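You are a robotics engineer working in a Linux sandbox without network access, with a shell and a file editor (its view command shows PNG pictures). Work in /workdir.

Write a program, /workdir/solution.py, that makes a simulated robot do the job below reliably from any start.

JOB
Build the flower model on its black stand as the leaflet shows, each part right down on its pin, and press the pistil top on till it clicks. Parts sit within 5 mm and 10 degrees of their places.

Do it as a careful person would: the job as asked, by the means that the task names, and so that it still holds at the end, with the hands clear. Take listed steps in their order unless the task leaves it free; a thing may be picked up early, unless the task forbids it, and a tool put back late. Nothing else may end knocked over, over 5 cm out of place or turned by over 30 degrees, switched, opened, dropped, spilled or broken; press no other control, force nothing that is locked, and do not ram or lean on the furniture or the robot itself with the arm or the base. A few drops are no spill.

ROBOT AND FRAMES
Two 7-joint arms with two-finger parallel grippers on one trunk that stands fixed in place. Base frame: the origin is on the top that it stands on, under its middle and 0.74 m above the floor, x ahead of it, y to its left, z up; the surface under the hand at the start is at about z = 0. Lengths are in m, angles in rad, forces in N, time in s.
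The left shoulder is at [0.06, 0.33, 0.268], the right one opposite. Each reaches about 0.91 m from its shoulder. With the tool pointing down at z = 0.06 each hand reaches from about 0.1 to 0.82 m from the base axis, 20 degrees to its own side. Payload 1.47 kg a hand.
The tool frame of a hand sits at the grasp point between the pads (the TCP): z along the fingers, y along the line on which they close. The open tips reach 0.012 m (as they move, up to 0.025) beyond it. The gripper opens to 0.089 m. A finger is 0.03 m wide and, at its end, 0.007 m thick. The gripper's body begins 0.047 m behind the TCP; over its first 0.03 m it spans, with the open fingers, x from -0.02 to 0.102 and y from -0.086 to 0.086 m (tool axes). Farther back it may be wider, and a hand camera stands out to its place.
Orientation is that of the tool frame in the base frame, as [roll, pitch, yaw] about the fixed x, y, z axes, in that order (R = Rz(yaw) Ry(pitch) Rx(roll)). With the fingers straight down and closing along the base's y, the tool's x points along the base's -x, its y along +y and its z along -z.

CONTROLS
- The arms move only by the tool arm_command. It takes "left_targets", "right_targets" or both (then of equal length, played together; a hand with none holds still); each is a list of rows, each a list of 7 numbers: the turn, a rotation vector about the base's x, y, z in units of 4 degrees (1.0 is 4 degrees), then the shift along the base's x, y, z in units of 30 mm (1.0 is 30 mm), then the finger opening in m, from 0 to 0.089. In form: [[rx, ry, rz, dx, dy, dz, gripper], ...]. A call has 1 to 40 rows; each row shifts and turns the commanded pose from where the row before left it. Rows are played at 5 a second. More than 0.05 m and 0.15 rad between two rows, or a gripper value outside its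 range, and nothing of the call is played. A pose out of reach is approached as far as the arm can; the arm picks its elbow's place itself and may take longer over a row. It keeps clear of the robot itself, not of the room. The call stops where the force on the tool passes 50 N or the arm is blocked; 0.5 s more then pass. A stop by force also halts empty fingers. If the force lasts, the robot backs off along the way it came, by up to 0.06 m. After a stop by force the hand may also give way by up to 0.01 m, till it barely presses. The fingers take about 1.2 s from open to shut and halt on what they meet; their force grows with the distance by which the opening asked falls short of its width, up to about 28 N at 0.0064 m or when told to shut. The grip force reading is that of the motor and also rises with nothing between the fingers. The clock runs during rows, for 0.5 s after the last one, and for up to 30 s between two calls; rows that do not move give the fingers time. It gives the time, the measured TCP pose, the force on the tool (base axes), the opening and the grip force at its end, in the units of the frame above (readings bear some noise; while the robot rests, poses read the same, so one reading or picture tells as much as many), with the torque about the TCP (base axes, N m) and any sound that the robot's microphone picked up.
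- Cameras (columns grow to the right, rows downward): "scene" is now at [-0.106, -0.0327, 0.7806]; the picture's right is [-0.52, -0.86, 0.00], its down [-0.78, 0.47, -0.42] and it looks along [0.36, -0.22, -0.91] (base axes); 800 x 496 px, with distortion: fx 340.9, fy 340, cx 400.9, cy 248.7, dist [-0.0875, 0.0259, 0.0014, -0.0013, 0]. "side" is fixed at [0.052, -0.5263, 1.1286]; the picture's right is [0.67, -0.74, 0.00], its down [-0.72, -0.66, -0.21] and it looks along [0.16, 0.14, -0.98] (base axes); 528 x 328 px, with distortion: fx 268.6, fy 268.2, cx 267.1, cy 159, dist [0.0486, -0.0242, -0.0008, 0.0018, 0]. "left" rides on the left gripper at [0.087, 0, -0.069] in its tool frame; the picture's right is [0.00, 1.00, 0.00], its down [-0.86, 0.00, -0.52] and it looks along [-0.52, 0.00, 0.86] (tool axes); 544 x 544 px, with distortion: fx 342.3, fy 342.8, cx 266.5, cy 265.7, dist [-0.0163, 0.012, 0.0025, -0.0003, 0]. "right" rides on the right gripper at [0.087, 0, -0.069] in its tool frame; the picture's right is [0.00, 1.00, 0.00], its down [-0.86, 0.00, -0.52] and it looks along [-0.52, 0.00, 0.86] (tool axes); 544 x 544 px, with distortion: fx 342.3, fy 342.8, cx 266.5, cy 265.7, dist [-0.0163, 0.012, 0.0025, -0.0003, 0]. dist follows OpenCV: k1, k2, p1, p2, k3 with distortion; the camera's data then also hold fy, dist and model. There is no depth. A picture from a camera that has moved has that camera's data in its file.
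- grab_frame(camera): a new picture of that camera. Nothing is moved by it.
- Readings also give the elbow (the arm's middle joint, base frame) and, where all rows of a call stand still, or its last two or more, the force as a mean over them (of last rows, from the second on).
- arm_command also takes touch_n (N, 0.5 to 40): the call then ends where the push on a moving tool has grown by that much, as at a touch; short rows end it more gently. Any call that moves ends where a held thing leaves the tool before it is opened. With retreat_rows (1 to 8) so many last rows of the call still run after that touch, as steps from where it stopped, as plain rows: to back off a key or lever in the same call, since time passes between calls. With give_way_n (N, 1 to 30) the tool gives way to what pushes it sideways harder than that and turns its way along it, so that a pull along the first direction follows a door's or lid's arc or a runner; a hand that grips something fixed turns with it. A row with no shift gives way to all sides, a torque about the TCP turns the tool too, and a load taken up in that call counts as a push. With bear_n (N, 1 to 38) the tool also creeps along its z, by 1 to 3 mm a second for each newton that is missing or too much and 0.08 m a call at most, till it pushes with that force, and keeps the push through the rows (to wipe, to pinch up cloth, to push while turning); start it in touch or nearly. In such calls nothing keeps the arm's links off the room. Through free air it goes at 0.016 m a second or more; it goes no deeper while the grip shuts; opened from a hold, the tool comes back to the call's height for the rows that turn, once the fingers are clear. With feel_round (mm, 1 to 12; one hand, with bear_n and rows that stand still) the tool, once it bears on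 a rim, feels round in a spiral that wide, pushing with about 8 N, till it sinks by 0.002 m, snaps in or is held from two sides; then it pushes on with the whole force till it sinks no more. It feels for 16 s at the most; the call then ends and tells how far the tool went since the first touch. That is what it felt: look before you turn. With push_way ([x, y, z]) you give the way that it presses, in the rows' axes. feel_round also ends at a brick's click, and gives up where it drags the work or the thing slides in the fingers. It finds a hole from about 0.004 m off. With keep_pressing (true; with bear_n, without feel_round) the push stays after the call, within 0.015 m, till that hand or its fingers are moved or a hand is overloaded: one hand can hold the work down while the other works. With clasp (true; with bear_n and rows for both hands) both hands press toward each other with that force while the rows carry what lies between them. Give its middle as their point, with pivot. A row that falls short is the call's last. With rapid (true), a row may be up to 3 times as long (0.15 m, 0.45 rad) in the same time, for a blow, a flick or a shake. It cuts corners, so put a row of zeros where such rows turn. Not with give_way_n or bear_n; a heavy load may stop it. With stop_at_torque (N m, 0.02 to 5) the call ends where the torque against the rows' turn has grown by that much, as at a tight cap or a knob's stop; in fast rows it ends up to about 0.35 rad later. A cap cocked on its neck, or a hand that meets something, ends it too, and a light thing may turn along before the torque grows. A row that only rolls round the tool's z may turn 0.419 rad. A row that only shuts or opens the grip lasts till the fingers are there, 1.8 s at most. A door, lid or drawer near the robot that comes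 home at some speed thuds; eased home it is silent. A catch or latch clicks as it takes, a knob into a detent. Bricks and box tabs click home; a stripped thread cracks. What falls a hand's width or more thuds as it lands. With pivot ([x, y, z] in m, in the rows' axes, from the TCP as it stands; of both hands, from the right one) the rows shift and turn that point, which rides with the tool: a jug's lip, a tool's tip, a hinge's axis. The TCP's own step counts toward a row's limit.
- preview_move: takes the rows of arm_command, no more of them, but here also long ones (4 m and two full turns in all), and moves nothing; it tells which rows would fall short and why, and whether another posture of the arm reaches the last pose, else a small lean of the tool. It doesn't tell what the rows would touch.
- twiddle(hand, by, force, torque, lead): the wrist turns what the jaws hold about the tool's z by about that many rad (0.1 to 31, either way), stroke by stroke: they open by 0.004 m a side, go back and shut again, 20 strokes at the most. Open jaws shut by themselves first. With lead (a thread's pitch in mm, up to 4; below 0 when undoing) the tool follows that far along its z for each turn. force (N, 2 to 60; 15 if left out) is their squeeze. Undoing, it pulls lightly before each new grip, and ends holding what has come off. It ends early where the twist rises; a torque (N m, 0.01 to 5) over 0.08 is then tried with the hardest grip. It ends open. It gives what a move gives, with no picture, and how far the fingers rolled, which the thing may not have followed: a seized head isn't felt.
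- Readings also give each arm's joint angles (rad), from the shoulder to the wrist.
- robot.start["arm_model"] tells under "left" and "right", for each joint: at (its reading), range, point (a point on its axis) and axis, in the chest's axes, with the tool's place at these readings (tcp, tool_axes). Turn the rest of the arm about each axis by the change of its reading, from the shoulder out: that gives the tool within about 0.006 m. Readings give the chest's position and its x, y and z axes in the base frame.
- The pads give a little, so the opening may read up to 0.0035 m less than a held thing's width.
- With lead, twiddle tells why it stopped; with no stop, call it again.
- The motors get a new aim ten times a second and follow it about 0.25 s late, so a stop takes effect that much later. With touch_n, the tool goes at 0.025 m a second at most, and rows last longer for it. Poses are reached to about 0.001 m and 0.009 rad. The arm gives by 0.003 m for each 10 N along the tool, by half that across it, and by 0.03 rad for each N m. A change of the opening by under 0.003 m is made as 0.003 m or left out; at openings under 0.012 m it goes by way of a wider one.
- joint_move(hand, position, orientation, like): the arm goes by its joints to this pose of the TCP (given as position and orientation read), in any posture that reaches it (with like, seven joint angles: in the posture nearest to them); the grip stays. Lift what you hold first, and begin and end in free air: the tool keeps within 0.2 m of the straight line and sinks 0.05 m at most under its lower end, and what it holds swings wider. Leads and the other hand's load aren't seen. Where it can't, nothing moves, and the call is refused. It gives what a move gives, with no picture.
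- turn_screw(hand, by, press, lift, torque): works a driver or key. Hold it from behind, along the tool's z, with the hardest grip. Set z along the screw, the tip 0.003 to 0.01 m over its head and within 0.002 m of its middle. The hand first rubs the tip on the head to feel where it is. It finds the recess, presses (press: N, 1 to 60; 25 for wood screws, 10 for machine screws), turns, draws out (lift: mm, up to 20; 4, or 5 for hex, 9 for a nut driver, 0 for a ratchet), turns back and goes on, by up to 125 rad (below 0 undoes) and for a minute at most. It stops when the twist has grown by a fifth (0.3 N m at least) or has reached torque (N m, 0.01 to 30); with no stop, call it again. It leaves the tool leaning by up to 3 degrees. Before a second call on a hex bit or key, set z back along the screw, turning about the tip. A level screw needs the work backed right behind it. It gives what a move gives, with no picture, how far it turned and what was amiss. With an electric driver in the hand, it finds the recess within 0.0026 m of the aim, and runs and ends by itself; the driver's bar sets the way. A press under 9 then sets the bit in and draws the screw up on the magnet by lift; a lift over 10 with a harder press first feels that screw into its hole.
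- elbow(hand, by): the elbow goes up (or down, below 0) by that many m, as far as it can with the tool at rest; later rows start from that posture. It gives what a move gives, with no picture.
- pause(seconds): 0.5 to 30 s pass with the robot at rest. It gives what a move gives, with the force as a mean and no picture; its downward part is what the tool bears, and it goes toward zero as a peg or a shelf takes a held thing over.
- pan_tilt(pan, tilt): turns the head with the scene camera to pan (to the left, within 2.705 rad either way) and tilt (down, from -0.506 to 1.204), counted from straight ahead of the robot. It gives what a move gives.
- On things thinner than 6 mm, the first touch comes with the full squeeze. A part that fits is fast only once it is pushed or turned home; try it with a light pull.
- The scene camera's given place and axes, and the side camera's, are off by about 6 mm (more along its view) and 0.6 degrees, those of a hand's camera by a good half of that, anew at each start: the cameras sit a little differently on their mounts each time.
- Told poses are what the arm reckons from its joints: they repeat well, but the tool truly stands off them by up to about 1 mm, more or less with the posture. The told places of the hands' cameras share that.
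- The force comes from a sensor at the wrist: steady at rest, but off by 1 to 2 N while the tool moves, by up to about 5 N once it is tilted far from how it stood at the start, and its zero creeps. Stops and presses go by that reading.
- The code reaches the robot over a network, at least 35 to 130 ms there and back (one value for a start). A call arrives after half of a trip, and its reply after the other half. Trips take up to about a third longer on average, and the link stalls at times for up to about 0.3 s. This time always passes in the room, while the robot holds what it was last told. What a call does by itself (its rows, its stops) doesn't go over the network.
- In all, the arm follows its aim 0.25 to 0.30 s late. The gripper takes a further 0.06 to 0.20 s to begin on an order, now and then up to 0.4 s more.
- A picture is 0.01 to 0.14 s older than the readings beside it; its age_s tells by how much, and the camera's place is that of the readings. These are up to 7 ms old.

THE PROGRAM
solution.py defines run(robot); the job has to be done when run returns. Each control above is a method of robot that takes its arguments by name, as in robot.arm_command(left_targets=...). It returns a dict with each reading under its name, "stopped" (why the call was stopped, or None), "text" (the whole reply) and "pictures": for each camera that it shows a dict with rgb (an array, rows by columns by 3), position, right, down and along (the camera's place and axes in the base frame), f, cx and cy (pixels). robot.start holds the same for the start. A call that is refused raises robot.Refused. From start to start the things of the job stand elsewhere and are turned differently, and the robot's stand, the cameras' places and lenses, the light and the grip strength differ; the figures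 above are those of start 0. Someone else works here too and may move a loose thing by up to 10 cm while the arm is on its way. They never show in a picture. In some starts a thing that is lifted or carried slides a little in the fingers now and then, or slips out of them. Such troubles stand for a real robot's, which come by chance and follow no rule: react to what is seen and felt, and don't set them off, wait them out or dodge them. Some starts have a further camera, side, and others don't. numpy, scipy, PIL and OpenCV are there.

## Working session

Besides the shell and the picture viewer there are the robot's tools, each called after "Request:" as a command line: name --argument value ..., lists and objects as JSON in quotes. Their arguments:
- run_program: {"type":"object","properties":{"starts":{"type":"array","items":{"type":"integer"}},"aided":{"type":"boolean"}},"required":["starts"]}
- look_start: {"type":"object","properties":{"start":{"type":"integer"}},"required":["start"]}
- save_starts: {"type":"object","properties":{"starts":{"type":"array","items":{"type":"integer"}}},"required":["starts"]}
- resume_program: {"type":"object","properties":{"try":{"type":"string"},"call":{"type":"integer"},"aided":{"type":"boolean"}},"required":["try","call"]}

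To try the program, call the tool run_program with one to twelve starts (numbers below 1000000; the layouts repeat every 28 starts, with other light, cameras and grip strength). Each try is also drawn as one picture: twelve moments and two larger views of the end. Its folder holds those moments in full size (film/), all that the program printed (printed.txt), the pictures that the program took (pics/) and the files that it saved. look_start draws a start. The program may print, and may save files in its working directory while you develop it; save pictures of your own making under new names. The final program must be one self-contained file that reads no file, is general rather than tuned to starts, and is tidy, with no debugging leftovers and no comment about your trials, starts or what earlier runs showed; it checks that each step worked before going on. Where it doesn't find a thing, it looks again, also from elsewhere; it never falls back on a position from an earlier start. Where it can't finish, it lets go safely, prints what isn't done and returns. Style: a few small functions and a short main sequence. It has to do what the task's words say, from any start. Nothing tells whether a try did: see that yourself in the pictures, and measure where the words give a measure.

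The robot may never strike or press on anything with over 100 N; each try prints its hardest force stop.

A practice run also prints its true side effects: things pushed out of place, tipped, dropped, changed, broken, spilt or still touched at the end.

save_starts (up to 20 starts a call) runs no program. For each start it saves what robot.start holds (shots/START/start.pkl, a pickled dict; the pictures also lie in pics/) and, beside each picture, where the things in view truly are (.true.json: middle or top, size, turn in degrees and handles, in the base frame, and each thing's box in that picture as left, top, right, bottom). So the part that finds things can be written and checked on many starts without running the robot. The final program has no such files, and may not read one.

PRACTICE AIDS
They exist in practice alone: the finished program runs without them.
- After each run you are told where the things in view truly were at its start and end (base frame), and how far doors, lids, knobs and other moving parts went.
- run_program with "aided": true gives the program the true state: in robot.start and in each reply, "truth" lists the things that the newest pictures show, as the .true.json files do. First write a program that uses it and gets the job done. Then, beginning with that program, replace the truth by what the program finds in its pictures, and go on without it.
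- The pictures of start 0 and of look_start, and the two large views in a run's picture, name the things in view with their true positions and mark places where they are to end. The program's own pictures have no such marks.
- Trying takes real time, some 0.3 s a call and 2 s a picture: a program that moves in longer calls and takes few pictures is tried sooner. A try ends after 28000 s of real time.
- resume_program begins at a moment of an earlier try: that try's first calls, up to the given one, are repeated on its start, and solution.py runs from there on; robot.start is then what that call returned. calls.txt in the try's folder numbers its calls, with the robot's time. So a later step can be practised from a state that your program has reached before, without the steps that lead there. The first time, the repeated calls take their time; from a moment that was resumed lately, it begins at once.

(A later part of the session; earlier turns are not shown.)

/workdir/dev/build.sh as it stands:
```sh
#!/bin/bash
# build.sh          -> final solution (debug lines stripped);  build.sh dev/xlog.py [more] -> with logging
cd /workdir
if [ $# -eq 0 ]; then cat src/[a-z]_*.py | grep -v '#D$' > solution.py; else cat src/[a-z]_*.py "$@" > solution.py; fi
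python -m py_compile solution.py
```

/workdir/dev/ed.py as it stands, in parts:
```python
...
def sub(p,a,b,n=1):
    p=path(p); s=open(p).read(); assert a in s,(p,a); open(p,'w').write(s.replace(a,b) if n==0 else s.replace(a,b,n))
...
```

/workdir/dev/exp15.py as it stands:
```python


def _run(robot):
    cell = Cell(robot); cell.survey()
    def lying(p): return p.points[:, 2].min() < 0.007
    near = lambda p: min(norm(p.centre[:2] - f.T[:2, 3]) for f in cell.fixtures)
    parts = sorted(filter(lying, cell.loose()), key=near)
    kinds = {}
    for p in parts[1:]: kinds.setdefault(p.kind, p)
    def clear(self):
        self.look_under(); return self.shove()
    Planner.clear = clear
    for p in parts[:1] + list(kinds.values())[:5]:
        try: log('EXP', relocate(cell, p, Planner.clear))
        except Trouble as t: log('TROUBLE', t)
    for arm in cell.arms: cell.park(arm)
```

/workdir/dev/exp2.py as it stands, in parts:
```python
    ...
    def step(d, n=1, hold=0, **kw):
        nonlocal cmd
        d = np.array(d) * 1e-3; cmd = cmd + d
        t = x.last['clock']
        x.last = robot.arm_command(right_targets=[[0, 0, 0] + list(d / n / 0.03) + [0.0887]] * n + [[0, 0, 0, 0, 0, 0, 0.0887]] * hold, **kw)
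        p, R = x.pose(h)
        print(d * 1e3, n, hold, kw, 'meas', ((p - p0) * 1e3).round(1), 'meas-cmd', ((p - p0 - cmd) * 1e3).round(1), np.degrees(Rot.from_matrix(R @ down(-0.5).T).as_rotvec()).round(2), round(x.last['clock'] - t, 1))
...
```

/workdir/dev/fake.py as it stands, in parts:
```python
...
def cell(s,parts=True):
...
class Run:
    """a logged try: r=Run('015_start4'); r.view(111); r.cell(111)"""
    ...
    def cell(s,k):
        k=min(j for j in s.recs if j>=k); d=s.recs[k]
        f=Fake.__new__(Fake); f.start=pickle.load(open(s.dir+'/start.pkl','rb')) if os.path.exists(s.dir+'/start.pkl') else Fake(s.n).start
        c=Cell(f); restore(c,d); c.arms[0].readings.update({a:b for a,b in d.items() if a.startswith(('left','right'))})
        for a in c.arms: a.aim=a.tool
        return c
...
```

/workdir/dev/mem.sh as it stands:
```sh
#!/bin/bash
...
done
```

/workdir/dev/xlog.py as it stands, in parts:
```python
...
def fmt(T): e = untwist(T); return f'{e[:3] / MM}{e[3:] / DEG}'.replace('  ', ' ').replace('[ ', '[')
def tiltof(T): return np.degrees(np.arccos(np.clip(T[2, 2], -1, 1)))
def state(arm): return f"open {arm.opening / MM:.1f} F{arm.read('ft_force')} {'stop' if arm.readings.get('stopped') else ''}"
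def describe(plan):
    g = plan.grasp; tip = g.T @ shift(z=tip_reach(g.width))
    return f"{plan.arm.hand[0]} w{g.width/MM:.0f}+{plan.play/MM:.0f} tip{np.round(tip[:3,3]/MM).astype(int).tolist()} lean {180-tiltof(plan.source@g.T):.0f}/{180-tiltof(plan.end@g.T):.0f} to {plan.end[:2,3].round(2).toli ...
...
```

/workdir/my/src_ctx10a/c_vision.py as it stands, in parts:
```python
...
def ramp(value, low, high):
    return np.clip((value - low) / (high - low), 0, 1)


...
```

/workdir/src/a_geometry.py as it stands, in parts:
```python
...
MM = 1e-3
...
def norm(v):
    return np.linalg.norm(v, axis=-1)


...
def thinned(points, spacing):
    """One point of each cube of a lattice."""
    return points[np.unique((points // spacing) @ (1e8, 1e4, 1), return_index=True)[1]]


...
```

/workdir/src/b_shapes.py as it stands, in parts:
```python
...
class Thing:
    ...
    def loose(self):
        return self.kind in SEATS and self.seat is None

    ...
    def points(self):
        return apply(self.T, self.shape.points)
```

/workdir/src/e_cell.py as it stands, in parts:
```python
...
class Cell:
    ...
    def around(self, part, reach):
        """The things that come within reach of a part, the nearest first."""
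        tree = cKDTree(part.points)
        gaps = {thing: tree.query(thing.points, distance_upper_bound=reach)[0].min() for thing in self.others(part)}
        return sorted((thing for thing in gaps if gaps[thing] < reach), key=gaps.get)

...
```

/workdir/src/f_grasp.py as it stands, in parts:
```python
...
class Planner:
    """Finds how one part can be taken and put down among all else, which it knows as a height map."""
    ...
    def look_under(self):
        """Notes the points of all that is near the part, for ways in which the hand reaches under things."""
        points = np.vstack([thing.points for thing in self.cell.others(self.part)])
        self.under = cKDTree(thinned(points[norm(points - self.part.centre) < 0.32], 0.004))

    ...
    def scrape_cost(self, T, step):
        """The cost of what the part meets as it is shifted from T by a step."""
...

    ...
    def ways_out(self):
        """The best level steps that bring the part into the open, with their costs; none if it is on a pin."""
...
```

```bash
cd /workdir; cat src/f_grasp.py
```

```text
# ---------------------------------------------------------------- grasps

def rim_pinches(x, half_width, z, slope, curl):
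    """Pads on the two faces of a blade, from either rim."""
    return [((x, side * half_width, z), turn("y", -slope * DEG) @ turn("x", side * (curl - 90) * DEG), 1.5) for side in (1, -1)]


ACROSS, ALONG = pose(), turn("z", np.pi / 2)
CORNER_PINCHES = [((-4, 0, 10.5), turn("x", roll * DEG), 2) for roll in (-90, -60, -46, 46, 60, 90)]
PINCHES = {  # a point between the pads (mm), the closing line's turn from the part's y, a cost
    "leaf": [((45, 0, 36), ACROSS, 0), ((-1, 0, 18), ACROSS, 0.2), ((0, 0, 6), ALONG, 0.8),
             *rim_pinches(48, 22, 37, 4, 10), *CORNER_PINCHES],
    "sepal": [((-1, 0, 18), ACROSS, 0), ((26, 0, 31), ACROSS, 0.3), ((28, 0, 17.5), ALONG, 0.8), ((0, 0, 6), ALONG, 0.8),
              *rim_pinches(30, 12, 31, 3, 14), *CORNER_PINCHES],
    "petal": [((57, 0, 42), turn("z", yaw * DEG), abs(yaw) / 80) for yaw in (0, -18, 18, -32, 32)]
    + [((-1, 0, 20), ACROSS, 0.4), *rim_pinches(56, 39, 43.5, 22, 3)],
    "cup": [((0, 0, 14), ACROSS, 0)],
    "core": [((0, 0, 21), ACROSS, 0), ((0, 0, 12), ACROSS, 0), ((0, 0, 12), turn("x", np.pi / 2), 1)],
    "pistil": [((0, 0, 66), ACROSS, 0), ((0, 0, 1), ACROSS, 1), ((0, 0, 42), ACROSS, 1)],
    "stamen": [((0, 0, 57), ACROSS, 0), ((0, 0, 9), ACROSS, 1), ((0, 0, 32), ACROSS, 1)]}
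OFFSETS = grid(np.arange(-12, 13, 3), [0], [4, 6.5, 9, 12]) * MM
GAPS, GAP_COSTS = np.array([1, 2, 3, 5]) * MM, np.array([np.inf, 2.5, 1.0, 0.3, 0])
LOOSE, SNUG = 0.011, 0.0055
BACK, LIFT = 0.045, 0.048


def hand_boxes(opening):
    """Boxes (low corner, high corner) that cover the hand's half at y > 0."""
    y, z = opening / 2 / MM, tip_reach(opening) / MM
    return MM * np.array([
        (-15, y, z - 41, 15, y + 7, z), (-9, y + 7, z - 45, 9, y + 14.5, z - 6),
        (-17, y + 1, z - 60, 17, y + 31, z - 37), (-11, 0, -90, 11, 60 + 0.63 * y, z - 57),
        (-26, 0, -100, 34, 57, -43), (-44, 0, -260, 44, 55, -100), (-60, 0, -128, 0, 21, -82),
        (70, 0, -105, 119, 20, -56), (30, 0, -140, 95, 20, -82)]).reshape(-1, 2, 3)


def sweep_boxes(width, opening, way):
    """Boxes that cover all that the hand sweeps as it comes some way in at one opening and closes to a width."""
    both = np.array([hand_boxes(width), hand_boxes(opening)])
    return np.stack([both[:, :, 0].min(0) - (0, 0, way), both[:, :, 1].max(0)], 1)


@cache
def hand_skin(width, opening):
    """Points on the sides and ends of those boxes."""
    points = []
    for (low, high), step in zip(sweep_boxes(width, opening, BACK), (3, 4, 7, 7, 9, 12, 9, 9, 12)):
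        inside = grid(*[np.linspace(a, b, 2 + int((b - a) / MM / step)) for a, b in zip(low, high)])
        points.append(inside[((inside == low) | (inside == high)).any(1) & (inside[:, 2] > low[2])])
    points = np.vstack(points)
    return np.vstack([points, points * (1, -1, 1)]).astype(np.float32)


def gap_cost(boxes, points):
    """The cost of how near some points, in the tool's frame, come to the hand's boxes."""
    points = np.array([points[:, 0], np.abs(points[:, 1]), points[:, 2]], np.float32)
    boxes = boxes.astype(np.float32)[..., None]
    outside = np.maximum(np.maximum(boxes[:, 0] - points, points - boxes[:, 1]), 0)
    return GAP_COSTS[np.searchsorted(GAPS, np.sqrt(np.square(outside).sum(1).min()))]


def meeting(boxes, points, way):
    """How far the shut hand's boxes go along a way till they meet each point; infinite for those that they miss."""
    boxes = np.stack([np.c_[boxes[:, 0, 0], -boxes[:, 1, 1], boxes[:, 0, 2]], boxes[:, 1]])
    ends = (points[:, None, None] - boxes) / (way + 1e-9)
    enter, leave = ends.min(1).max(2), ends.max(1).min(2)
    return np.where(enter < leave, enter, np.inf).min(1)


class Grasp:
    """The tool's pose in a part's frame and the width that it holds."""

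    def __init__(self, T, width, cost=0.0, plays=((SNUG, 0.0),)):
        self.T, self.width, self.cost, self.plays = T, width, cost, plays


def close_on(kind, tips):
    """The grasp that fingertips at a pose in a part's frame close to, or None if it is unsound."""
    points = SHAPES[kind].points
    x, y, z = apply(inv(tips), points).T
    inside = np.minimum(np.minimum(0.015 - np.abs(x), 0.036 + z), -z)
    between = inside > -0.0012
    low, high = y[between].min(initial=1), y[between].max(initial=-1)
    width = high - low
    if not 0.002 < width < WIDE - SNUG:
        return None
    sides = [between & (np.abs(y - end) < 0.0005) for end in (low, high)]
    margin = min(inside[side].max() for side in sides)
    skew = norm(np.c_[x, z][sides[0], None] - np.c_[x, z][sides[1]]).min() / width
    if kind in BLADED and width < 0.009:
        margin, skew = inside.max() - 0.004, 0 if width < 0.0063 else 1
    T = tips @ shift(0, (low + high) / 2, -tip_reach(width))
    points, sweep = apply(inv(T), points), [(0, 0, -BACK), (0, 0, 0)]
    if margin < 0.0028 or skew > 0.25 or np.isinf(gap_cost(hand_boxes(width)[1:], points)):
        return None
    plays = [(play, gap_cost(hand_boxes(min(width + play, WIDE)) + sweep, points)) for play in (LOOSE, SNUG)]
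    return Grasp(T, width, 1.5 * max(0, 1 - margin / 0.011) ** 2, plays)


@cache
def grasp_options(kind):
    """Fingertip poses around a part's pinches, their costs, and a function that closes on one of them."""
    tips, costs = [], []
    for (point, line, cost), lean, flip in product(PINCHES[kind], range(-180, 180, 12), (0, np.pi)):
        base = pose(p=np.array(point) * MM) @ line @ turn("y", np.pi + lean * DEG) @ turn("z", flip)
        unseen = 0.25 * base[0, 0] * (kind in BLADED)
        tips += [base @ pose(p=offset) for offset in OFFSETS]
        costs += list(cost + unseen + 15 * np.abs(OFFSETS[:, 0]) + 25 * (0.012 - OFFSETS[:, 2]))
    return np.array(tips), np.array(costs), cache(lambda i: close_on(kind, tips[i]))


# ---------------------------------------------------------------- planning

RESTS = {  # roll and pitch in which a part lies steady on the table or from which it tips upright, and a cost
    "leaf": [(0, 18, 0), (46, 15, 2), (-46, 15, 2), (0, -40, 3), (80, 0, 4), (-80, 0, 4)],
    "sepal": [(0, 16, 0), (76, 0, 2), (-76, 0, 2), (0, -40, 3), (88, 0, 3), (-88, 0, 3)],
    "petal": [(0, 32, 0), (0, -25, 3), (0, 105, 4), (80, 0, 4), (-80, 0, 4)],
    "pistil": [(0, 0, 0), (0, 96, 0)], "core": [(0, 0, 0), (0, 90, 2)],
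    "cup": [(0, 0, 0), (0, 40, 3), (0, 84, 4)], "stamen": [(0, 92, 0), (0, 0, 0)]}
KEEP_OFF = (0.05, 0.11, 0.15), (0.076, 0.068, 0.062)  # heights, and how far the robot keeps its hands off a column there
Plan = namedtuple("Plan", "arm grasp play source end posture out lift")


def cheapest(entries, *stages):
    """Best-first search: each stage turns an item into further items at further costs."""
    order = count()
    heap = [(cost, next(order), 0, item) for cost, item in entries]
    heapify(heap)
    while heap:
        cost, _, stage, item = heappop(heap)
        if stage == len(stages):
            return item
        for more, further in stages[stage](*item):
            if more < np.inf:
                heappush(heap, (cost + more, next(order), stage + 1, further))
    return None


def alike(kind, T):
    """The poses that a part's symmetry makes the same; for a lying one, those with y level."""
    if kind in BLADED:
        return [T]
    if abs(T[2, 2]) > 0.9:
        poses = [T @ turn("z", yaw * DEG) for yaw in range(0, 360, 15)]
    else:
        poses = [T @ turn("z", np.arctan2(T[2, 1], T[2, 0]) + yaw) for yaw in (0, np.pi)]
    if kind == "core":
        poses += [each @ shift(z=2 * SHAPES[kind].centre[2]) @ turn("y", np.pi) for each in poses]
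    return poses


class Planner:
    """Finds how one part can be taken and put down among all else, which it knows as a height map."""

    def __init__(self, cell, part, ghosts=()):
        self.cell, self.part, self.room, self.under = cell, part, cell.room(part), None
        self.corner, self.size = np.float32([-0.3, -1.2]), (1100, 2200)
        points = np.vstack([thing.points for thing in [*cell.others(part), *ghosts]])
        heights = np.zeros(self.size, np.float32)
        np.maximum.at(heights.ravel(), self.cells(points), points[:, 2].astype(np.float32))
        brushes = [cv2.getStructuringElement(cv2.MORPH_ELLIPSE, (round(2 * gap / MM) + 1,) * 2) for gap in GAPS]
        self.heights = [cv2.dilate(heights, brush).ravel() + gap for brush, gap in zip(brushes, GAPS.astype(np.float32))]
        self.bare = heights.ravel()

    def cells(self, points):
        i, j = np.clip((points[:, :2] - self.corner) * 1000 + 0.5, 0, np.array(self.size) - 1).astype(int).T
        return i * self.size[1] + j

    def hand_cost(self, T, grasp, play, grazing=np.inf):
        """The cost of the tightest spot as the hand takes the part at T or lets it go there."""
        skin = hand_skin(round(grasp.width, 3), round(min(grasp.width + play, WIDE), 3))
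        points = apply((T @ grasp.T).astype(np.float32), skin)
        cells = self.cells(points)
        cost = GAP_COSTS[sum((heights[cells] < points[:, 2]).all() for heights in self.heights)]
        if (self.bare[cells] < points[:, 2] + 0.0015).all():
            cost = min(cost, grazing)
        return cost + self.column_cost(points) if cost < np.inf else cost

    def column_cost(self, points):
        """The cost of how near points of the hand come to the column of an arm."""
        axis = min((column.T[:2, 3] for column in self.cell.fixtures[1:]), key=lambda axis: norm(axis - points[0, :2]))
        gap = (norm(points[:, :2] - axis) - np.interp(points[:, 2], *KEEP_OFF)).min()
        return np.inf if gap < 0.001 else 10 * ramp(gap, 0.004, -0.008)

    def look_under(self):
        """Notes the points of all that is near the part, for ways in which the hand reaches under things."""
        points = np.vstack([thing.points for thing in self.cell.others(self.part)])
        self.under = cKDTree(thinned(points[norm(points - self.part.centre) < 0.32], 0.004))

    def under_cost(self, tool, width, opening):
        """The cost of the tightest spot as the hand reaches in under things along its own axis."""
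        skin = apply(tool, hand_skin(round(width, 3), round(opening, 3)))
        cost = GAP_COSTS[np.searchsorted(GAPS, skin[:, 2].min())] + self.column_cost(skin)
        if np.isinf(cost) or (self.under.query(skin[::7], distance_upper_bound=0.001)[0] < 1).any():
            return np.inf
        return max(cost, gap_cost(sweep_boxes(width, opening, 2.5 * BACK), apply(inv(tool), self.under.data)))

    def scrape_cost(self, T, step):
        """The cost of what the part meets as it is shifted from T by a step."""
        swept = apply(T, self.part.shape.points[::2]) + (0, 0, 0.002) + np.linspace(0, 1, 20)[:, None, None] * step
        touching = (self.under.query(swept, distance_upper_bound=0.002)[0] < 1).sum(1)
        return 0.1 * np.maximum(touching - touching[0], 0).sum()

    def pull_cost(self, T, grasp, play):
        """The cost of reaching in under things for the part at T and of drawing it out the same way."""
        tool = T @ grasp.T
        cost = self.under_cost(tool, grasp.width, min(grasp.width + play, WIDE))
        return cost + self.scrape_cost(T, -0.1 * tool[:3, 2]) if cost < np.inf else cost

    def lift(self, tool, laden=False):
        """The step by which the part comes off its place."""
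        return shift(z=LIFT) if laden or self.under is None else pose(p=(0, 0, 0.002) - BACK * tool[:3, 2])

    def access(self, arm, T, grasp, laden):
        """The cost of reaching T from free air, the posture to start from, and the step between the two."""
        tool = T @ grasp.T
        load = apply(inv(grasp.T), self.part.shape.samples[:40 if laden else 0])
        away = unit(min(((tool - thing.T)[:3, 3] * (1, 1, 0) for thing in self.cell.fixtures), key=norm))
        lift = self.lift(tool, laden)
        ends = [tool @ shift(z=-BACK), lift @ tool][::-1 if laden else 1]
        steps = [0.065 * unit(lift[:3, 3]), 0.06 * away + (0, 0, 0.05), 0.09 * away + (0, 0, 0.015)]
        for extra, step in enumerate(steps if laden or self.under is None else steps[:1]):
            out = pose(p=step)
            posture, cost = arm.postures([out @ ends[0], tool, out @ ends[1]], self.room, load)
            if posture is not None:
                return 0.6 * cost + 0.3 * extra + self.doubt(arm, tool) + laden * self.blindness(T, tool), posture, out
        return np.inf, None, None

    def doubt(self, arm, tool):
        """The cost of a tool pose that is like those at which something has gone wrong."""
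        cost = sum((3 if other is arm else 1.5) * ramp(norm(untwist(inv(T) @ tool) * (15, 15, 15, 1, 1, 1)), 0.8, 0.2)
                   for other, T in self.cell.mishaps)
        return cost if cost < 5.5 else np.inf

    def blindness(self, T, tool):
        """The cost of a poor view of the part and of what is under it as it comes down to T."""
        eye = shift(z=0.02) @ tool @ MOUNT
        ray = np.linspace(T[:3, 3] + (0, 0, 0.046), eye[:3, 3], 40)
        return 1.5 * (self.heights[-1][self.cells(ray)] > ray[:, 2]).any() + 2 * ramp(eye[2, 2], -0.5, 0)

    def on_seats(self):
        """The poses on the free seats, with their costs."""
        kind = self.part.kind
        return [(T, 0) for seat in self.cell.free_seats(kind) for T in alike(kind, self.cell.stand.T @ seat)[:24]]

    def on_table(self, rests):
        """Poses on free spots of the table, from which the part can be taken anew, with their costs."""
        shape, spots = self.part.shape, grid(*[np.arange(*ends, 0.02) for ends in self.cell.work_area().T])
        taken = np.vstack([self.room.data, self.part.points] + [thing.points for thing in self.cell.flower()])
        free = cKDTree(taken[:, :2]).query(spots)[0] - shape.radius
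        near = norm(spots[:, None] - [thing.T[:2, 3] for thing in self.cell.fixtures]).min(1)
        costs = (norm(spots - self.cell.stand.T[:2, 3]) + 20 * np.maximum(0.06 - free, 0)
                 + 25 * np.maximum(0.25 - near, 0) + np.where(free > 0.015, 0, np.inf))
        poses = []
        for _ in range(6):
            spot, cost = spots[costs.argmin()], costs.min()
            costs[norm(spots - spot) < 0.15] = np.inf
            for (roll, pitch, more), yaw, drop in product(rests, range(0, 360, 45), (0, 0.004)):
                R = turn("z", yaw * DEG) @ turn("y", pitch * DEG) @ turn("x", roll * DEG)
                centre, lowest = apply(R, [shape.centre])[0], apply(R, shape.vertices)[:, 2].min()
                poses.append((shift(*(spot - centre[:2]), drop - lowest) @ R, cost + more + 400 * drop))
        return poses

    def transfer(self, T, targets, lean=100, suits=lambda T: True):
        """The best plan to get the part from T to one of the targets, with the hand's lean there limited, or None."""
        sources, ends = alike(self.part.kind, T), [T for T, _ in targets]
        tips, costs, closed = grasp_options(self.part.kind)
        taking, setting = lean_costs(sources, tips), lean_costs(ends, tips, lean) + [cost for _, cost in targets]
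        least, reach = setting.min(1), {}
        totals = taking + (costs + least)[:, None]

        def reach_cost(arm, i, T, laden):
            key = arm, i // len(OFFSETS), id(T), laden
            if key not in reach:
                reach[key] = self.access(arm, T, closed(i), laden)[0] - 0.6
            return reach[key]

        @cache
        def free_ends(i):
            found = ((setting[i, m] + self.hand_cost(ends[m], closed(i), SNUG) - least[i], m)
                     for m in setting[i].argsort() if setting[i, m] < np.inf)
            return sorted(islice((each for each in found if each[0] < np.inf), 36))

        def takes(i, k):
            if closed(i) is None:
                return []
            rate = self.hand_cost if self.under is None else self.pull_cost
            cost, play = min((cost + rate(sources[k], closed(i), play), play) for play, cost in closed(i).plays)
            return [(closed(i).cost + cost - 0.3, (i, k, play))]

        def fits(i, k, play):
            return [(cost - 0.1, (i, k, play)) for cost, _ in free_ends(i)[:1]]

        def comes(i, k, play):
            return [(reach_cost(arm, i, sources[k], False), (arm, i, k, play)) for arm in self.cell.arms]

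        def sets(arm, i, k, play):
            return [(cost - free_ends(i)[0][0], (arm, i, k, play, m)) for cost, m in free_ends(i)]

        def goes(arm, i, k, play, m):
            return [(reach_cost(arm, i, ends[m], True), (arm, closed(i), play, sources[k], m))]

        def holds(arm, grasp, play, source, m):
            cost, posture, out = self.access(arm, source, grasp, False)
            if cost + self.access(arm, ends[m], grasp, True)[0] == np.inf or not suitable(m):
                return []
            return [(-9, Plan(arm, grasp, play, source, ends[m], posture, out, self.lift(source @ grasp.T)))]

        suitable = cache(lambda m: suits(ends[m]))
        return cheapest([(totals[i, k], (i, k)) for i, k in np.argwhere(totals < np.inf)], takes, fits, comes, sets, goes, holds)

    def direct(self, T=None):
        """A transfer to a free seat with the hand not far from upright."""
        return self.transfer(self.part.T if T is None else T, self.on_seats(), lean=66)

    def sideways(self):
        """A transfer to a free seat with the hand at any lean."""
        return self.transfer(self.part.T, self.on_seats())

    def detour(self):
        """A transfer to a pose on the table from which the part goes straight to a seat."""
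        rests, tests = [rest for rest in RESTS[self.part.kind] if rest[2] == 0], count()
        return self.transfer(self.part.T, self.on_table(rests), suits=lambda T: next(tests) < 30 and self.direct(T))

    def aside(self):
        """A transfer to any free spot."""
        return self.transfer(self.part.T, self.on_table(RESTS[self.part.kind]))

    def clear(self):
        """A way to get the part off its spot: taken from above, else drawn out from under the flower, else shoved."""
        plan = self.aside()
        self.look_under()
        return plan or norm(self.part.centre - self.cell.stand.centre) < 0.24 and self.aside() or self.shove()

    def ways_out(self):
        """The best level steps that bring the part into the open, with their costs; none if it is on a pin."""
        if self.under.query((self.part.T @ shift(z=0.008))[:3, 3])[0] < 0.004:
            return []
        own, tall = self.part.points[::8, :2], cKDTree(self.under.data[self.under.data[:, 2] > 0.013, :2])

        def cost(step):
            crowding = ramp(tall.query(own + step[:2])[0], 0.1, 0).mean()
            return self.scrape_cost(self.part.T, step) + 8 * crowding + 100 * self.cell.off_table(self.part.centre + step)

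        ways = [min(((cost(step), step) for step in (0.025 * way, 0.045 * way)), key=lambda each: each[0])
                for way in np.c_[circle(1), np.zeros(24)]]
        return sorted(ways, key=lambda each: each[0])[:12]

    def shove(self):
        """A plan to set the shut fingertips beside the part and to push it into the open."""
        part, points, steps = self.part, thinned(self.part.points, 0.003), self.ways_out()
        floor, whole = max(0, points[:, 2].min()), sweep_boxes(0, 0, BACK) + [[-0.004], [0.004]]
        turns = [pointing_down(heading * DEG, lean * DEG) @ turn("z", roll * DEG) for lean in (0, 20, 40, 60)
                 for heading in range(0, 360, 30) for roll in range(0, 360, 90 if lean else 360)]

        def aims(R):
            tool = R @ pose(p=(*(np.sign(R[2, :2].round(3)) * (0.015, 0.007)), -tip_reach(0)))
            return [(cost - steps[0][0] + 0.5 * abs(R[:3, 0] @ unit(step)), (tool, step)) for cost, step in steps]

        def places(tool, step):
            return [(50 * abs(aside) + 40 * up, (pose(p=(*(part.centre + np.cross((0, 0, aside), unit(step)))[:2], floor + up)) @ tool, step))
                    for aside in np.arange(-3, 4) * 0.009 for up in (0.003, 0.013, 0.021)]

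        def meets(tool, step):
            own, way = apply(inv(tool), points), unit(step) @ tool[:3, :3]
            met = meeting(hand_boxes(0)[:1] + [[0.002], [-0.002]], own, way)
            if np.isfinite(met).sum() < 4:
                return []
            lever = np.abs(np.cross(points[met < met.min() + 0.01] - part.centre, unit(step))[:, 2]).min()
            start, end = (pose(p=unit(step) * at) @ tool for at in (meeting(whole, own, way).min(), met.min() + norm(step)))
            return [(40 * lever, (start, end, step))]

        def passes(start, end, step):
            costs = (self.under_cost(start + share * (end - start), 0, 0) for share in (0, 1, 0.5, 0.25, 0.75))
            costs = list(takewhile(np.isfinite, costs))
            return [(max(costs), (start, end, step))] if len(costs) == 5 else []

        def goes(start, end, step):
            out = pose(p=-2.5 * BACK * start[:3, 2])
            found = [(arm, *arm.postures([out @ start, start, end, out @ end], self.room)) for arm in self.cell.arms]
            return [(0.6 * cost - 1 + self.doubt(arm, start),
                     Plan(arm, Grasp(inv(part.T) @ start, 0), 0, part.T, pose(p=step) @ part.T, posture, out, end @ inv(start)))
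                    for arm, posture, cost in found]

        return cheapest([(3 * (1 + R[2, 2]), (R,)) for R in turns], aims, places, meets, passes, goes)

    def ending(self, arm, targets):
        """The best target for the part as it is held, with the posture and the step that lead there."""
        grasp = arm.grasp

        def goes(T):
            cost, posture, out = self.access(arm, T, grasp, True)
            return [(cost - 1, (T, posture, out))]

        leans = lean_costs([T for T, _ in targets], (grasp.T @ shift(z=tip_reach(grasp.width)))[None])[0]
        return cheapest([(cost + lean, (T,)) for (T, cost), lean in zip(targets, leans) if cost + lean < np.inf],
                        lambda T: [(self.hand_cost(T, grasp, SNUG, 8), (T,))], goes)

    def pressing(self):
        """The best way to set the shut fingertips on the part, right over its pin: arm, posture, step out, tool pose."""
        kind, points = self.part.kind, self.part.shape.points
        top = shift(z=points[norm(points[:, :2]) < 0.005, 2].max())
        tips = [top @ pointing_down(0)]
        if kind in BLADED:
            tips = [top @ shift(0.003) @ pointing_down(0, -lean * DEG) @ shift(0.0136) @ turn("z", flip)
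                    for lean in (15, 24) for flip in (0, np.pi)]

        def goes(arm, T, grasp):
            cost, posture, out = self.access(arm, T, grasp, False)
            return [(cost, (arm, posture, out, T @ grasp.T))]

        ways = product(self.cell.arms, alike(kind, self.part.T)[:24:3], [Grasp(T @ shift(z=-tip_reach(0)), 0) for T in tips])
        return cheapest([(0, way) for way in ways], lambda *way: [(self.hand_cost(*way[1:], 0), way)], goes)


def lean_costs(poses, tips, limit=100):
    """The cost of the hand's lean, for each fingertip pose on a part at each of its poses."""
    up = np.einsum("kj,ijl->lik", np.array(poses)[:, 2], tips)
    lowest = up[3] - 0.015 * np.abs(up[0]) - 0.012 * np.abs(up[1])
    return np.where((-up[2] > np.cos(limit * DEG)) & (lowest > 0), 3.4 * (1 + up[2]), np.inf)
```

```bash
cd /workdir; cat src/e_cell.py; cat dev/mem.sh; cat dev/t13.py
```

```text
# ---------------------------------------------------------------- the work place

def aimed(eye, target, heading):
    """The tool pose whose camera looks from eye to target, with the fingers on the side of `heading`."""
    along, side = unit(np.subtract(target, eye)), np.array([np.cos(heading), np.sin(heading), 0])
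    down = unit(side - (side @ along) * along)
    return pose(np.c_[np.cross(down, along), down, along], eye) @ inv(MOUNT)


class Cell:
    """The arms and all that is known of the things on the table."""

    def __init__(self, robot):
        readings = dict(robot.start)
        self.arms = left, right = [Arm(robot, hand, readings) for hand in ("left", "right")]
        left.other, right.other = right, left
        self.things, self.stand, self.surveys, self.mishaps = [], None, 0, []
        self.fixtures = [Thing("trunk", pose())] + [Thing("column", shift(*arm.chain.shoulder[:2])) for arm in self.arms]

    @contextmanager
    def venture(self, arm, tool):
        """Remembers a tool pose if the work at it goes wrong."""
        try:
            yield
        except Trouble:
            self.mishaps.append((arm, tool))
            raise

    def others(self, *left_out):
        return [thing for thing in self.things + self.fixtures if thing not in left_out]

    def around(self, part, reach):
        """The things that come within reach of a part, the nearest first."""
        tree = cKDTree(part.points)
        gaps = {thing: tree.query(thing.points, distance_upper_bound=reach)[0].min() for thing in self.others(part)}
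        return sorted((thing for thing in gaps if gaps[thing] < reach), key=gaps.get)

    def loose(self, kinds=SEATS):
        return [thing for thing in self.things if thing.kind in kinds and thing.loose]

    def seated(self):
        return [thing for thing in self.things if thing.seat is not None]

    def free_seats(self, kind):
        return [seat for seat in SEATS[kind] if not any(part.seat is seat for part in self.things)]

    def flower(self, kinds=SEATS):
        """The parts as they are to sit in the end."""
        return [Thing(kind, self.stand.T @ seat) for kind in kinds for seat in SEATS[kind]]

    def work_area(self):
        """The low and the high corner of the stretch of table on which parts may be laid."""
        return np.array([(0.04, -0.4), (0.57, 0.45)]) + (0, self.stand.T[1, 3])

    def off_table(self, point):
        """How far a point lies outside that stretch."""
        return norm(point[:2] - np.clip(point[:2], *self.work_area()))

    def place_stand(self, T):
        """Notes where the stand is, with the parts that sit on it."""
        for thing in self.seated():
            thing.T = T @ inv(self.stand.T) @ thing.T
        self.stand.T = T

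    def room(self, *left_out):
        """The points that the arms keep off; a cautious guess as long as nothing is known."""
        if not self.things:
            return cKDTree(np.vstack([grid(np.arange(x, 0.7, 0.03), np.arange(y, 1, 0.03), [z])
                                      for x, y, z in ((0.2, -1, 0.12), (0.46, -0.7, 0.2), (0.5, -0.7, 0.29))]))
        return cKDTree(thinned(np.vstack([thing.points for thing in self.others(*left_out, *self.fixtures[1:])]), 0.008))

    def go(self, arm, poses):
        """Brings the tool to the best reachable of some poses."""
        room = self.room()
        goal, _ = min((arm.postures([T], room) for T in poses), key=lambda found: found[1])
        if goal is None:
            raise Trouble(f"the {arm.hand} arm doesn't reach there")
        arm.travel(goal, room)

    def park(self, arm):
        """Takes an arm out of the other's way."""
        if arm.rest is None:
            place = (0.12, 0.7 * np.sign(arm.chain.shoulder[1]), 0.38)
            self.go(arm, [pose(p=place) @ pointing_down(heading) for heading in np.arange(8) * np.pi / 4])
            arm.rest, arm.bulk = arm.posture, arm.balls()
        elif np.abs(arm.posture - arm.rest).max() > 0.15:
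            arm.travel(arm.rest, self.room())

    def overview(self, arm, ys, xs):
        """Pictures of a stretch of the table from above."""
        self.park(arm.other)
        arm.grip(0 if arm.part else WIDE)
        views = []
        for i, y in enumerate(ys):
            for x in xs[::1 if i % 2 else -1]:
                x = max(x, 0.25) if abs(y - arm.chain.shoulder[1]) < 0.11 else x
                with suppress(Trouble):
                    self.go(arm, [aimed((x, y, 0.41), (x, y, 0), heading) for heading in np.arange(12) * np.pi / 6])
                    views.append(arm.picture())
        if arm.camera.mount is MOUNT:
            arm.camera.calibrate(views)
        return views

    def survey(self):
        """Looks over the whole table, each time from other places, and finds all things anew."""
        ys, xs = np.arange(-0.81, 0.6, 0.19) + 0.06 * (self.surveys % 3), (0.16 - 0.05 * (self.surveys % 2), 0.41)
        self.surveys += 1
        views = self.overview(self.arms[1], ys[:4], xs) + self.overview(self.arms[0], ys[4:], xs)
        T = find_stand(views, self.seated(), self.stand and self.stand.T)
        self.stand = self.stand or Thing("stand", T)
        self.place_stand(T)
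        furnishings = find_furnishings(views, self.stand)
        for arm in self.arms:
            arm.wall = furnishings["leaflet"].points[:, 0].max() + 0.055
        near = self.audit() if self.things else []
        known = [self.stand, *furnishings.values(), *self.seated()]
        wanted = [kind for kind in SEATS for _ in self.free_seats(kind)]
        offers = find_parts(views, known, wanted)
        sure = [part for part in offers if part.worth > SURE]
        for floor in (0, 0.02, 0.04, 0.06, 0.08, 0.1) if near else ():
            offers += find_parts(near, known + sure, lacking(wanted, sure), patch(self.stand.centre, floor))
        self.things = known + choose(offers, wanted)
        log("survey", fmt(self.stand.T), " ".join(f"{t.kind[:3]}{100 * t.worth:.0f}" for t in self.loose()))  #D

    def follow_stand(self, arm):
        """Finds the stand anew around where it was."""
        x, y = self.stand.T[:2, 3]
        views = self.overview(arm, (y - 0.09, y + 0.09), (x - 0.12, x + 0.04))
        self.place_stand(find_stand(views, self.seated(), self.stand.T))
        log("follow", fmt(self.stand.T))  #D

    def stand_in(self, views, part=None):
        """Where close pictures have the stand, or None if they show that it isn't there. `part` may be anywhere."""
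        sight, shape = Sight(views, [part] if part else []), assembly(set(self.seated()) - {part})
        T = sight.fit(shape, self.stand.T, (4, 2, 1.5), (0.001, 0.001, 0.001, 0.002, 0.002, 0.006))
        support, shown = sight.support(shape, T), len(sight.rows(shape, T, 2))
        if support < 0.5 and shown > 100:
            pushed = sight.fit(shape, self.stand.T, (10, 7, 5, 3, 2, 1.5), (0.005, 0.005, 0.0005, 0.002, 0.002, 0.03))
            if sight.support(shape, pushed) > support + 0.04:
                T, support = pushed, sight.support(shape, pushed)
        log("  stand", round(support, 2), shown, fmt(inv(self.stand.T) @ T))  #D
        if support > 0.22 and shown > 50:
            return T
        return self.stand.T if shown < 150 else None

    def seat_in(self, views, seat, part=None):
        """Where close pictures have a place on the stand. What is known of the stand is brought up to date."""
        T = self.stand_in(views, part)
        if T is None:
            raise Lost("the stand is no longer where it was")
        self.place_stand(shift(*T[:2, 3]) @ turn("z", np.arctan2(T[1, 0], T[0, 0])))
        return T @ seat

    def height_on_pin(self, views, part, place):
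        """How far above its place pictures show a part: infinite if it isn't on that pin, NaN if it is hidden."""
        sight = Sight(views, {self.stand, *self.seated()} - {part})
        starts = [shift(z=z) @ place for z in np.arange(5) * 0.004]
        T = max((sight.fit(part.shape, T, (4, 2, 1.5), ON_PIN, T) for T in starts),
                key=lambda T: sight.support(part.shape, T) - 8 * (T - place)[2, 3])
        off, support = untwist(inv(place) @ T), sight.support(part.shape, T)
        log("  on pin", round(support, 2), fmt(inv(place) @ T), part.kind, len(sight.rows(part.shape, place, 2)), views[0].name)  #D
        if support > 0.25 and norm(off[:2]) < 0.003 and norm(off[3:]) < 9 * DEG:
            return off[2]
        return np.inf if len(sight.rows(part.shape, place, 2)) > 20 else np.nan

    def audit(self):
        """Sees from several sides which pins bear a part, and how far down it sits. Gives the pictures."""
        arm = min(self.arms, key=lambda arm: norm(arm.chain.shoulder - self.stand.centre))
        views = list(islice(self.looks(arm, self.stand, 0.27), 4))
        T, kind = self.seat_in(views, pose()), next(filter(self.free_seats, SEATS), None)
        for seat in self.free_seats(kind) if kind else ():
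            part = Thing(kind, T @ seat)
            if colour_share(part, Sight(views, self.seated())) > 0.4 and self.height_on_pin(views, part, part.T) < 0.012:
                part.seat = seat
                self.things.append(part)
        for part in self.seated():
            if part.kind != "core" or self.free_seats("pistil"):
                part.raised = self.height_on_pin(views, part, T @ part.seat)
                if np.isinf(part.raised):
                    self.things.remove(part)
        return views

    def looks(self, arm, subject, distance=0.21):
        """Yields pictures of a thing, each from another side."""
        self.park(arm.other)
        room, target = self.room(), subject.centre
        ways = np.array([apply(turn("z", around * DEG) @ turn("y", off * DEG), [(0, 0, 1)])[0]
                         for off in (12, 38) for around in range(0, 360, 90 if off < 20 else 45)])
        screens = cKDTree(np.vstack([thing.points for thing in self.others(subject)]))
        rays = target + ways[:, None] * np.arange(0.03, distance, 0.006)[:, None]
        penalty = 0.8 * (screens.query(rays, distance_upper_bound=0.008)[0] < 1).any(1)
        for extra in (0, 0.06, 0.12):
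            choices = [(k, aimed(target + (distance + extra) * way, target, heading))
                       for k, way in enumerate(ways) for heading in np.arange(6) * np.pi / 3]
            while True:
                choices.sort(key=lambda choice: penalty[choice[0]] + 0.3 * norm(untwist(inv(arm.tool) @ choice[1])[3:]))
                found = ((k, *arm.postures([T], room)) for k, T in choices if penalty[k] < 5)
                found = list(islice((each for each in found if each[1] is not None), 12))
                if not found:
                    break
                k, goal, _ = min(found, key=lambda each: each[2] + penalty[each[0]])
                arm.travel(goal, room)
                arm.grip(WIDE)
                yield arm.picture()
                penalty += 9 * ramp(ways @ ways[k], np.cos(50 * DEG), np.cos(20 * DEG)) ** 2

    def inspect(self, arm, part):
        """Finds from close by just how a loose part and its neighbours lie. Gives the pictures."""
        looks, views, floor = self.looks(arm, part), [], part.points[:, 2].min() - 0.005
        spot = apply(part.T, part.shape.samples[~pale_samples(part.kind)]).mean(0)
        for more in (2, 2):
            views += islice(looks, more)
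            found = find_part(part.kind, views, spot, floor * (floor > 0.01), self.others(part), [part.T])
            if found.worth < 0.45:
                farther = find_parts(views, self.others(part), [part.kind], patch(spot, 0))
                found = next((thing for thing in farther if thing.worth > 0.45), found)
            log("  inspect", part.kind, len(views), round(found.worth, 2), "moved", (found.centre - part.centre) / MM, "tilt", round(tiltof(found.T)))  #D
            if found.worth > 0.45:
                break
        if found.worth < 0.25 or any(overlap(found, other) for other in self.others(part) if other.kind == part.kind):
            raise Lost(f"a {part.kind} is no longer where it was")
        part.T = found.T
        for other in self.around(part, 0.06):
            if other.loose or "board" in other.kind:
                sight = Sight(views, self.around(other, 0.06))
                T = sight.fit(other.shape, other.T, (4, 2, 1.5), FLAT if "board" in other.kind else NEARLY)
                other.T = T if sight.support(other.shape, T) > max(0.4, sight.support(other.shape, other.T)) else other.T
        return views
#!/bin/bash
# logs memory of the running tries every 10 s
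while true; do
done
"""offline planning of the whole job with the real job logic"""
from fake import *
def relocate(c,part,how):
    t=time.time(); plan=how(Planner(c,part))
    if plan is None: return False
    direct=how in (Planner.direct,Planner.sideways)
    if how is not Planner.direct or time.time()-t>6 or len(sys.argv)==2 or part.kind=='pistil': print(' ',how.__name__,part.kind,c.things.index(part),round(tilt(part.T)),describe(plan),f'{time.time()-t:.0f}s',flush=True)
    arm=plan.arm; P=Planner(c,part)
    try:
        t=time.time()
        q=plan.posture; arm.route(q,c.room()); arm.readings[arm.hand+'_joint angles']=q
        arm.part,arm.grasp=part,plan.grasp
        q=P.access(arm,plan.end,plan.grasp,True)[1] if plan.grasp.width else q; arm.route(q,P.room); arm.readings[arm.hand+'_joint angles']=q
        if time.time()-t>3: print('   slow route',round(time.time()-t))
    except Trouble as e: print('  ',e)
    arm.part=None; part.T=plan.end; part.tries[how]+=1
    if direct: part.seat=min(c.free_seats(part.kind),key=lambda seat:norm((c.stand.T@seat-plan.end)[:3,3]))
    if direct and part.kind not in ('cup','core') and Planner(c,part).pressing() is None: print('   no press for',part.kind)
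    return True
def press(*a): return True
lib.relocate,lib.press=relocate,press; Cell.audit=lambda c:[]
for s in map(int,sys.argv[1:]):
    c=cell(s); print('layout',s,flush=True); t0=time.time()
    try: build(c)
    except Trouble as e: print('  FAIL',e,[c.things.index(p) for p in c.loose()])
    print('  time',round(time.time()-t0))
```

```bash
cd /workdir; cat src/a_geometry.py; cat dev/t37.py; cat dev/ed.py
```

```text
"""Builds the flower model on its stand.

The hand cameras are calibrated on the robot's own fingers. Stand and parts are found by fitting
their shapes to the pictures. Each part is taken with a grasp that also fits its place, set on its
pin by sight and touch, pressed home and checked. Lengths are in m, the shape tables in mm.
"""
from collections import Counter, namedtuple
from contextlib import contextmanager, suppress
from functools import cache
from heapq import heapify, heappop, heappush
from itertools import chain, count, islice, pairwise, product, takewhile

import cv2
import numpy as np
from scipy.interpolate import CubicSpline
from scipy.spatial import cKDTree
from scipy.spatial.transform import Rotation

MM = 1e-3
DEG = np.pi / 180
inv = np.linalg.inv


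class Trouble(Exception):
    """A step did not work out."""


class Lost(Trouble):
    """Things are not where they were thought to be."""


# ---------------------------------------------------------------- poses

def pose(R=None, p=(0, 0, 0)):
    T = np.eye(4)
    T[:3, 3] = p
    if R is not None:
        T[:3, :3] = R
    return T


def shift(x=0.0, y=0.0, z=0.0):
    return pose(p=(x, y, z))


def turn(axis, angle):
    return pose(Rotation.from_euler(axis, angle).as_matrix())


def twist(step):
    """The pose of a shift and a rotation vector."""
    return pose(Rotation.from_rotvec(step[3:6]).as_matrix(), step[:3])


def untwist(T):
    return np.r_[T[:3, 3], Rotation.from_matrix(T[:3, :3]).as_rotvec()]


def apply(T, points):
    """Points moved by a pose or by each of a stack of poses."""
    return np.asarray(points) @ np.swapaxes(T[..., :3, :3], -1, -2) + T[..., None, :3, 3]


def norm(v):
    return np.linalg.norm(v, axis=-1)


def unit(v):
    return v / (norm(v)[..., None] + 1e-15)


def grid(*axes):
    return np.stack(np.meshgrid(*axes, indexing="ij"), -1).reshape(-1, len(axes))


def thinned(points, spacing):
    """One point of each cube of a lattice."""
    return points[np.unique((points // spacing) @ (1e8, 1e4, 1), return_index=True)[1]]


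def pointing_down(heading, lean=0.0):
    """Tool pointing down, its camera looking toward `heading`, the fingers leant that way."""
    return turn("z", heading) @ turn("y", np.pi - lean)
from fake import *
cases=[('026_start1',595,'sepal'),('026_start11',685,'sepal'),('026_start12',963,'stamen'),('026_start5',771,'petal'),('026_start8',582,'cup')]
for name,k,kind in cases:
    r=Run(name); c=r.cell(k); p=min(c.loose([kind]),key=lambda p:norm(p.centre-c.stand.centre))
    t=time.time(); P=Planner(c,p); P.look_under(); pl=P.shove()
    print(name,kind,p.centre.round(3).tolist(),c.stand.T[:2,3].round(3).tolist(),pl and (describe(pl),(pl.end-pl.source)[:2,3]/MM,(pl.source@pl.grasp.T)[:3,2].round(2).tolist()),round(time.time()-t),flush=True)
import os
def path(p): return next(q for q in ('/workdir/'+p,'/workdir/src/'+p) if os.path.exists(q))
def sub(p,a,b,n=1):
    p=path(p); s=open(p).read(); assert a in s,(p,a); open(p,'w').write(s.replace(a,b) if n==0 else s.replace(a,b,n))
def between(p,a,b,new):
    p=path(p); s=open(p).read(); i=s.index(a); j=s.index(b,i) if b else len(s); open(p,'w').write(s[:i]+new+s[j:])
```

```bash
cd /workdir/dev; cat > e1.py <<'EOF'
from ed import *
sub('f_grasp.py','''        own, tall = self.part.points[::8, :2], cKDTree(self.under.data[self.under.data[:, 2] > 0.013, :2])
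''','''        own = self.part.points[::16, :2]
        tall = cKDTree(thinned(self.under.data[self.under.data[:, 2] > 0.013] * (1, 1, 0), 0.01)[:, :2])
''')
sub('f_grasp.py','''ramp(tall.query(own + step[:2])[0], 0.1, 0).mean()''','''ramp(tall.query(own + step[:2], [1, 5, 25, 100])[0], 0.12, 0).mean()''')
sub('f_grasp.py','''+ 8 * crowding +''','''+ 12 * crowding +''')
EOF
PYTHONPATH=. python e1.py; OMP_NUM_THREADS=1 python t37.py
```

```text
026_start1 sepal [0.117, -0.024, 0.014] [0.317, -0.122] ('r w0+0 tip[59, -24, 37] lean 0/0 to [0.15, 0.04]', array([11.6, 43.5]), [-0.0, -0.0, -1.0]) 3
026_start11 sepal [0.212, -0.239, 0.014] [0.337, -0.226] ('r w0+0 tip[29, 2, 4] lean 20/20 to [0.14, -0.21]', array([-43.5,  11.6]), [0.17, -0.3, -0.94]) 9
026_start12 stamen [0.272, 0.12, 0.02] [0.316, 0.05] ('l w0+0 tip[4, 1, 75] lean 20/20 to [0.31, 0.08]', array([ 17.7, -17.7]), [0.17, -0.3, -0.94]) 35
026_start5 petal [0.187, 0.345, 0.01] [0.302, -0.089] ('l w0+0 tip[33, -50, 11] lean 20/20 to [0.14, 0.37]', array([ 0., 25.]), [-0.34, 0.0, -0.94]) 5
026_start8 cup [0.051, -0.41, 0.008] [0.22, -0.106] ('r w0+0 tip[-36, -11, 7] lean 40/40 to [0.09, -0.43]', array([ 39. , -22.5]), [-0.32, 0.56, -0.77]) 17
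```

```bash
cd /workdir/dev; cat > t38.py <<'EOF'
from fake import *
r=Run('026_start12'); c=r.cell(963); p=min(c.loose(['stamen']),key=lambda p:norm(p.centre-c.stand.centre))
P=Planner(c,p); P.look_under()
print(fmt(p.T), p.points.min(0), p.points.max(0))
for cost,step in P.ways_out(): print(round(cost,2),(step/MM).round(), round(P.scrape_cost(p.T,step),2))
print([(t.kind,(t.centre/MM).round().tolist()) for t in c.around(p,0.08)])
EOF
OMP_NUM_THREADS=1 python t38.py
```

```text
[288.5 93.8 11. ][-72.4 56.9 115.5] [0.3 0.1 0. ] [0.3 0.1 0. ]
7.79 [ 0. 45.  0.] 0.5
8.07 [23. 39.  0.] 0.1
8.16 [-12.  43.   0.] 0.9
8.25 [12. 43.  0.] 0.7
9.13 [-32.  32.   0.] 1.2
9.21 [-39.  22.   0.] 0.8
9.25 [-22.  39.   0.] 1.8
9.68 [ 43. -12.   0.] 0.3
10.41 [ 18. -18.   0.] 1.0
10.41 [32. 32.  0.] 2.0
10.42 [22. 12.  0.] 1.4
10.49 [ 12. -43.   0.] 1.0
[('stand', [316.0, 50.0, 57.0]), ('leaf', [213.0, 126.0, 38.0]), ('sepal', [314.0, 140.0, 87.0]), ('sepal', [231.0, 75.0, 87.0]), ('stamen', [287.0, 59.0, 110.0]), ('cup', [317.0, 50.0, 86.0]), ('core', [317.0, 50.0, 93.0])]
```

```bash
cd /workdir; dev/build.sh dev/xlog.py dev/exp15.py; chmod +x dev/mem.sh; (nohup dev/mem.sh > my/mem.txt 2>&1 &) ; sleep 1; cat my/mem.txt
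```

```text
11:56:26 avail 3607 
```

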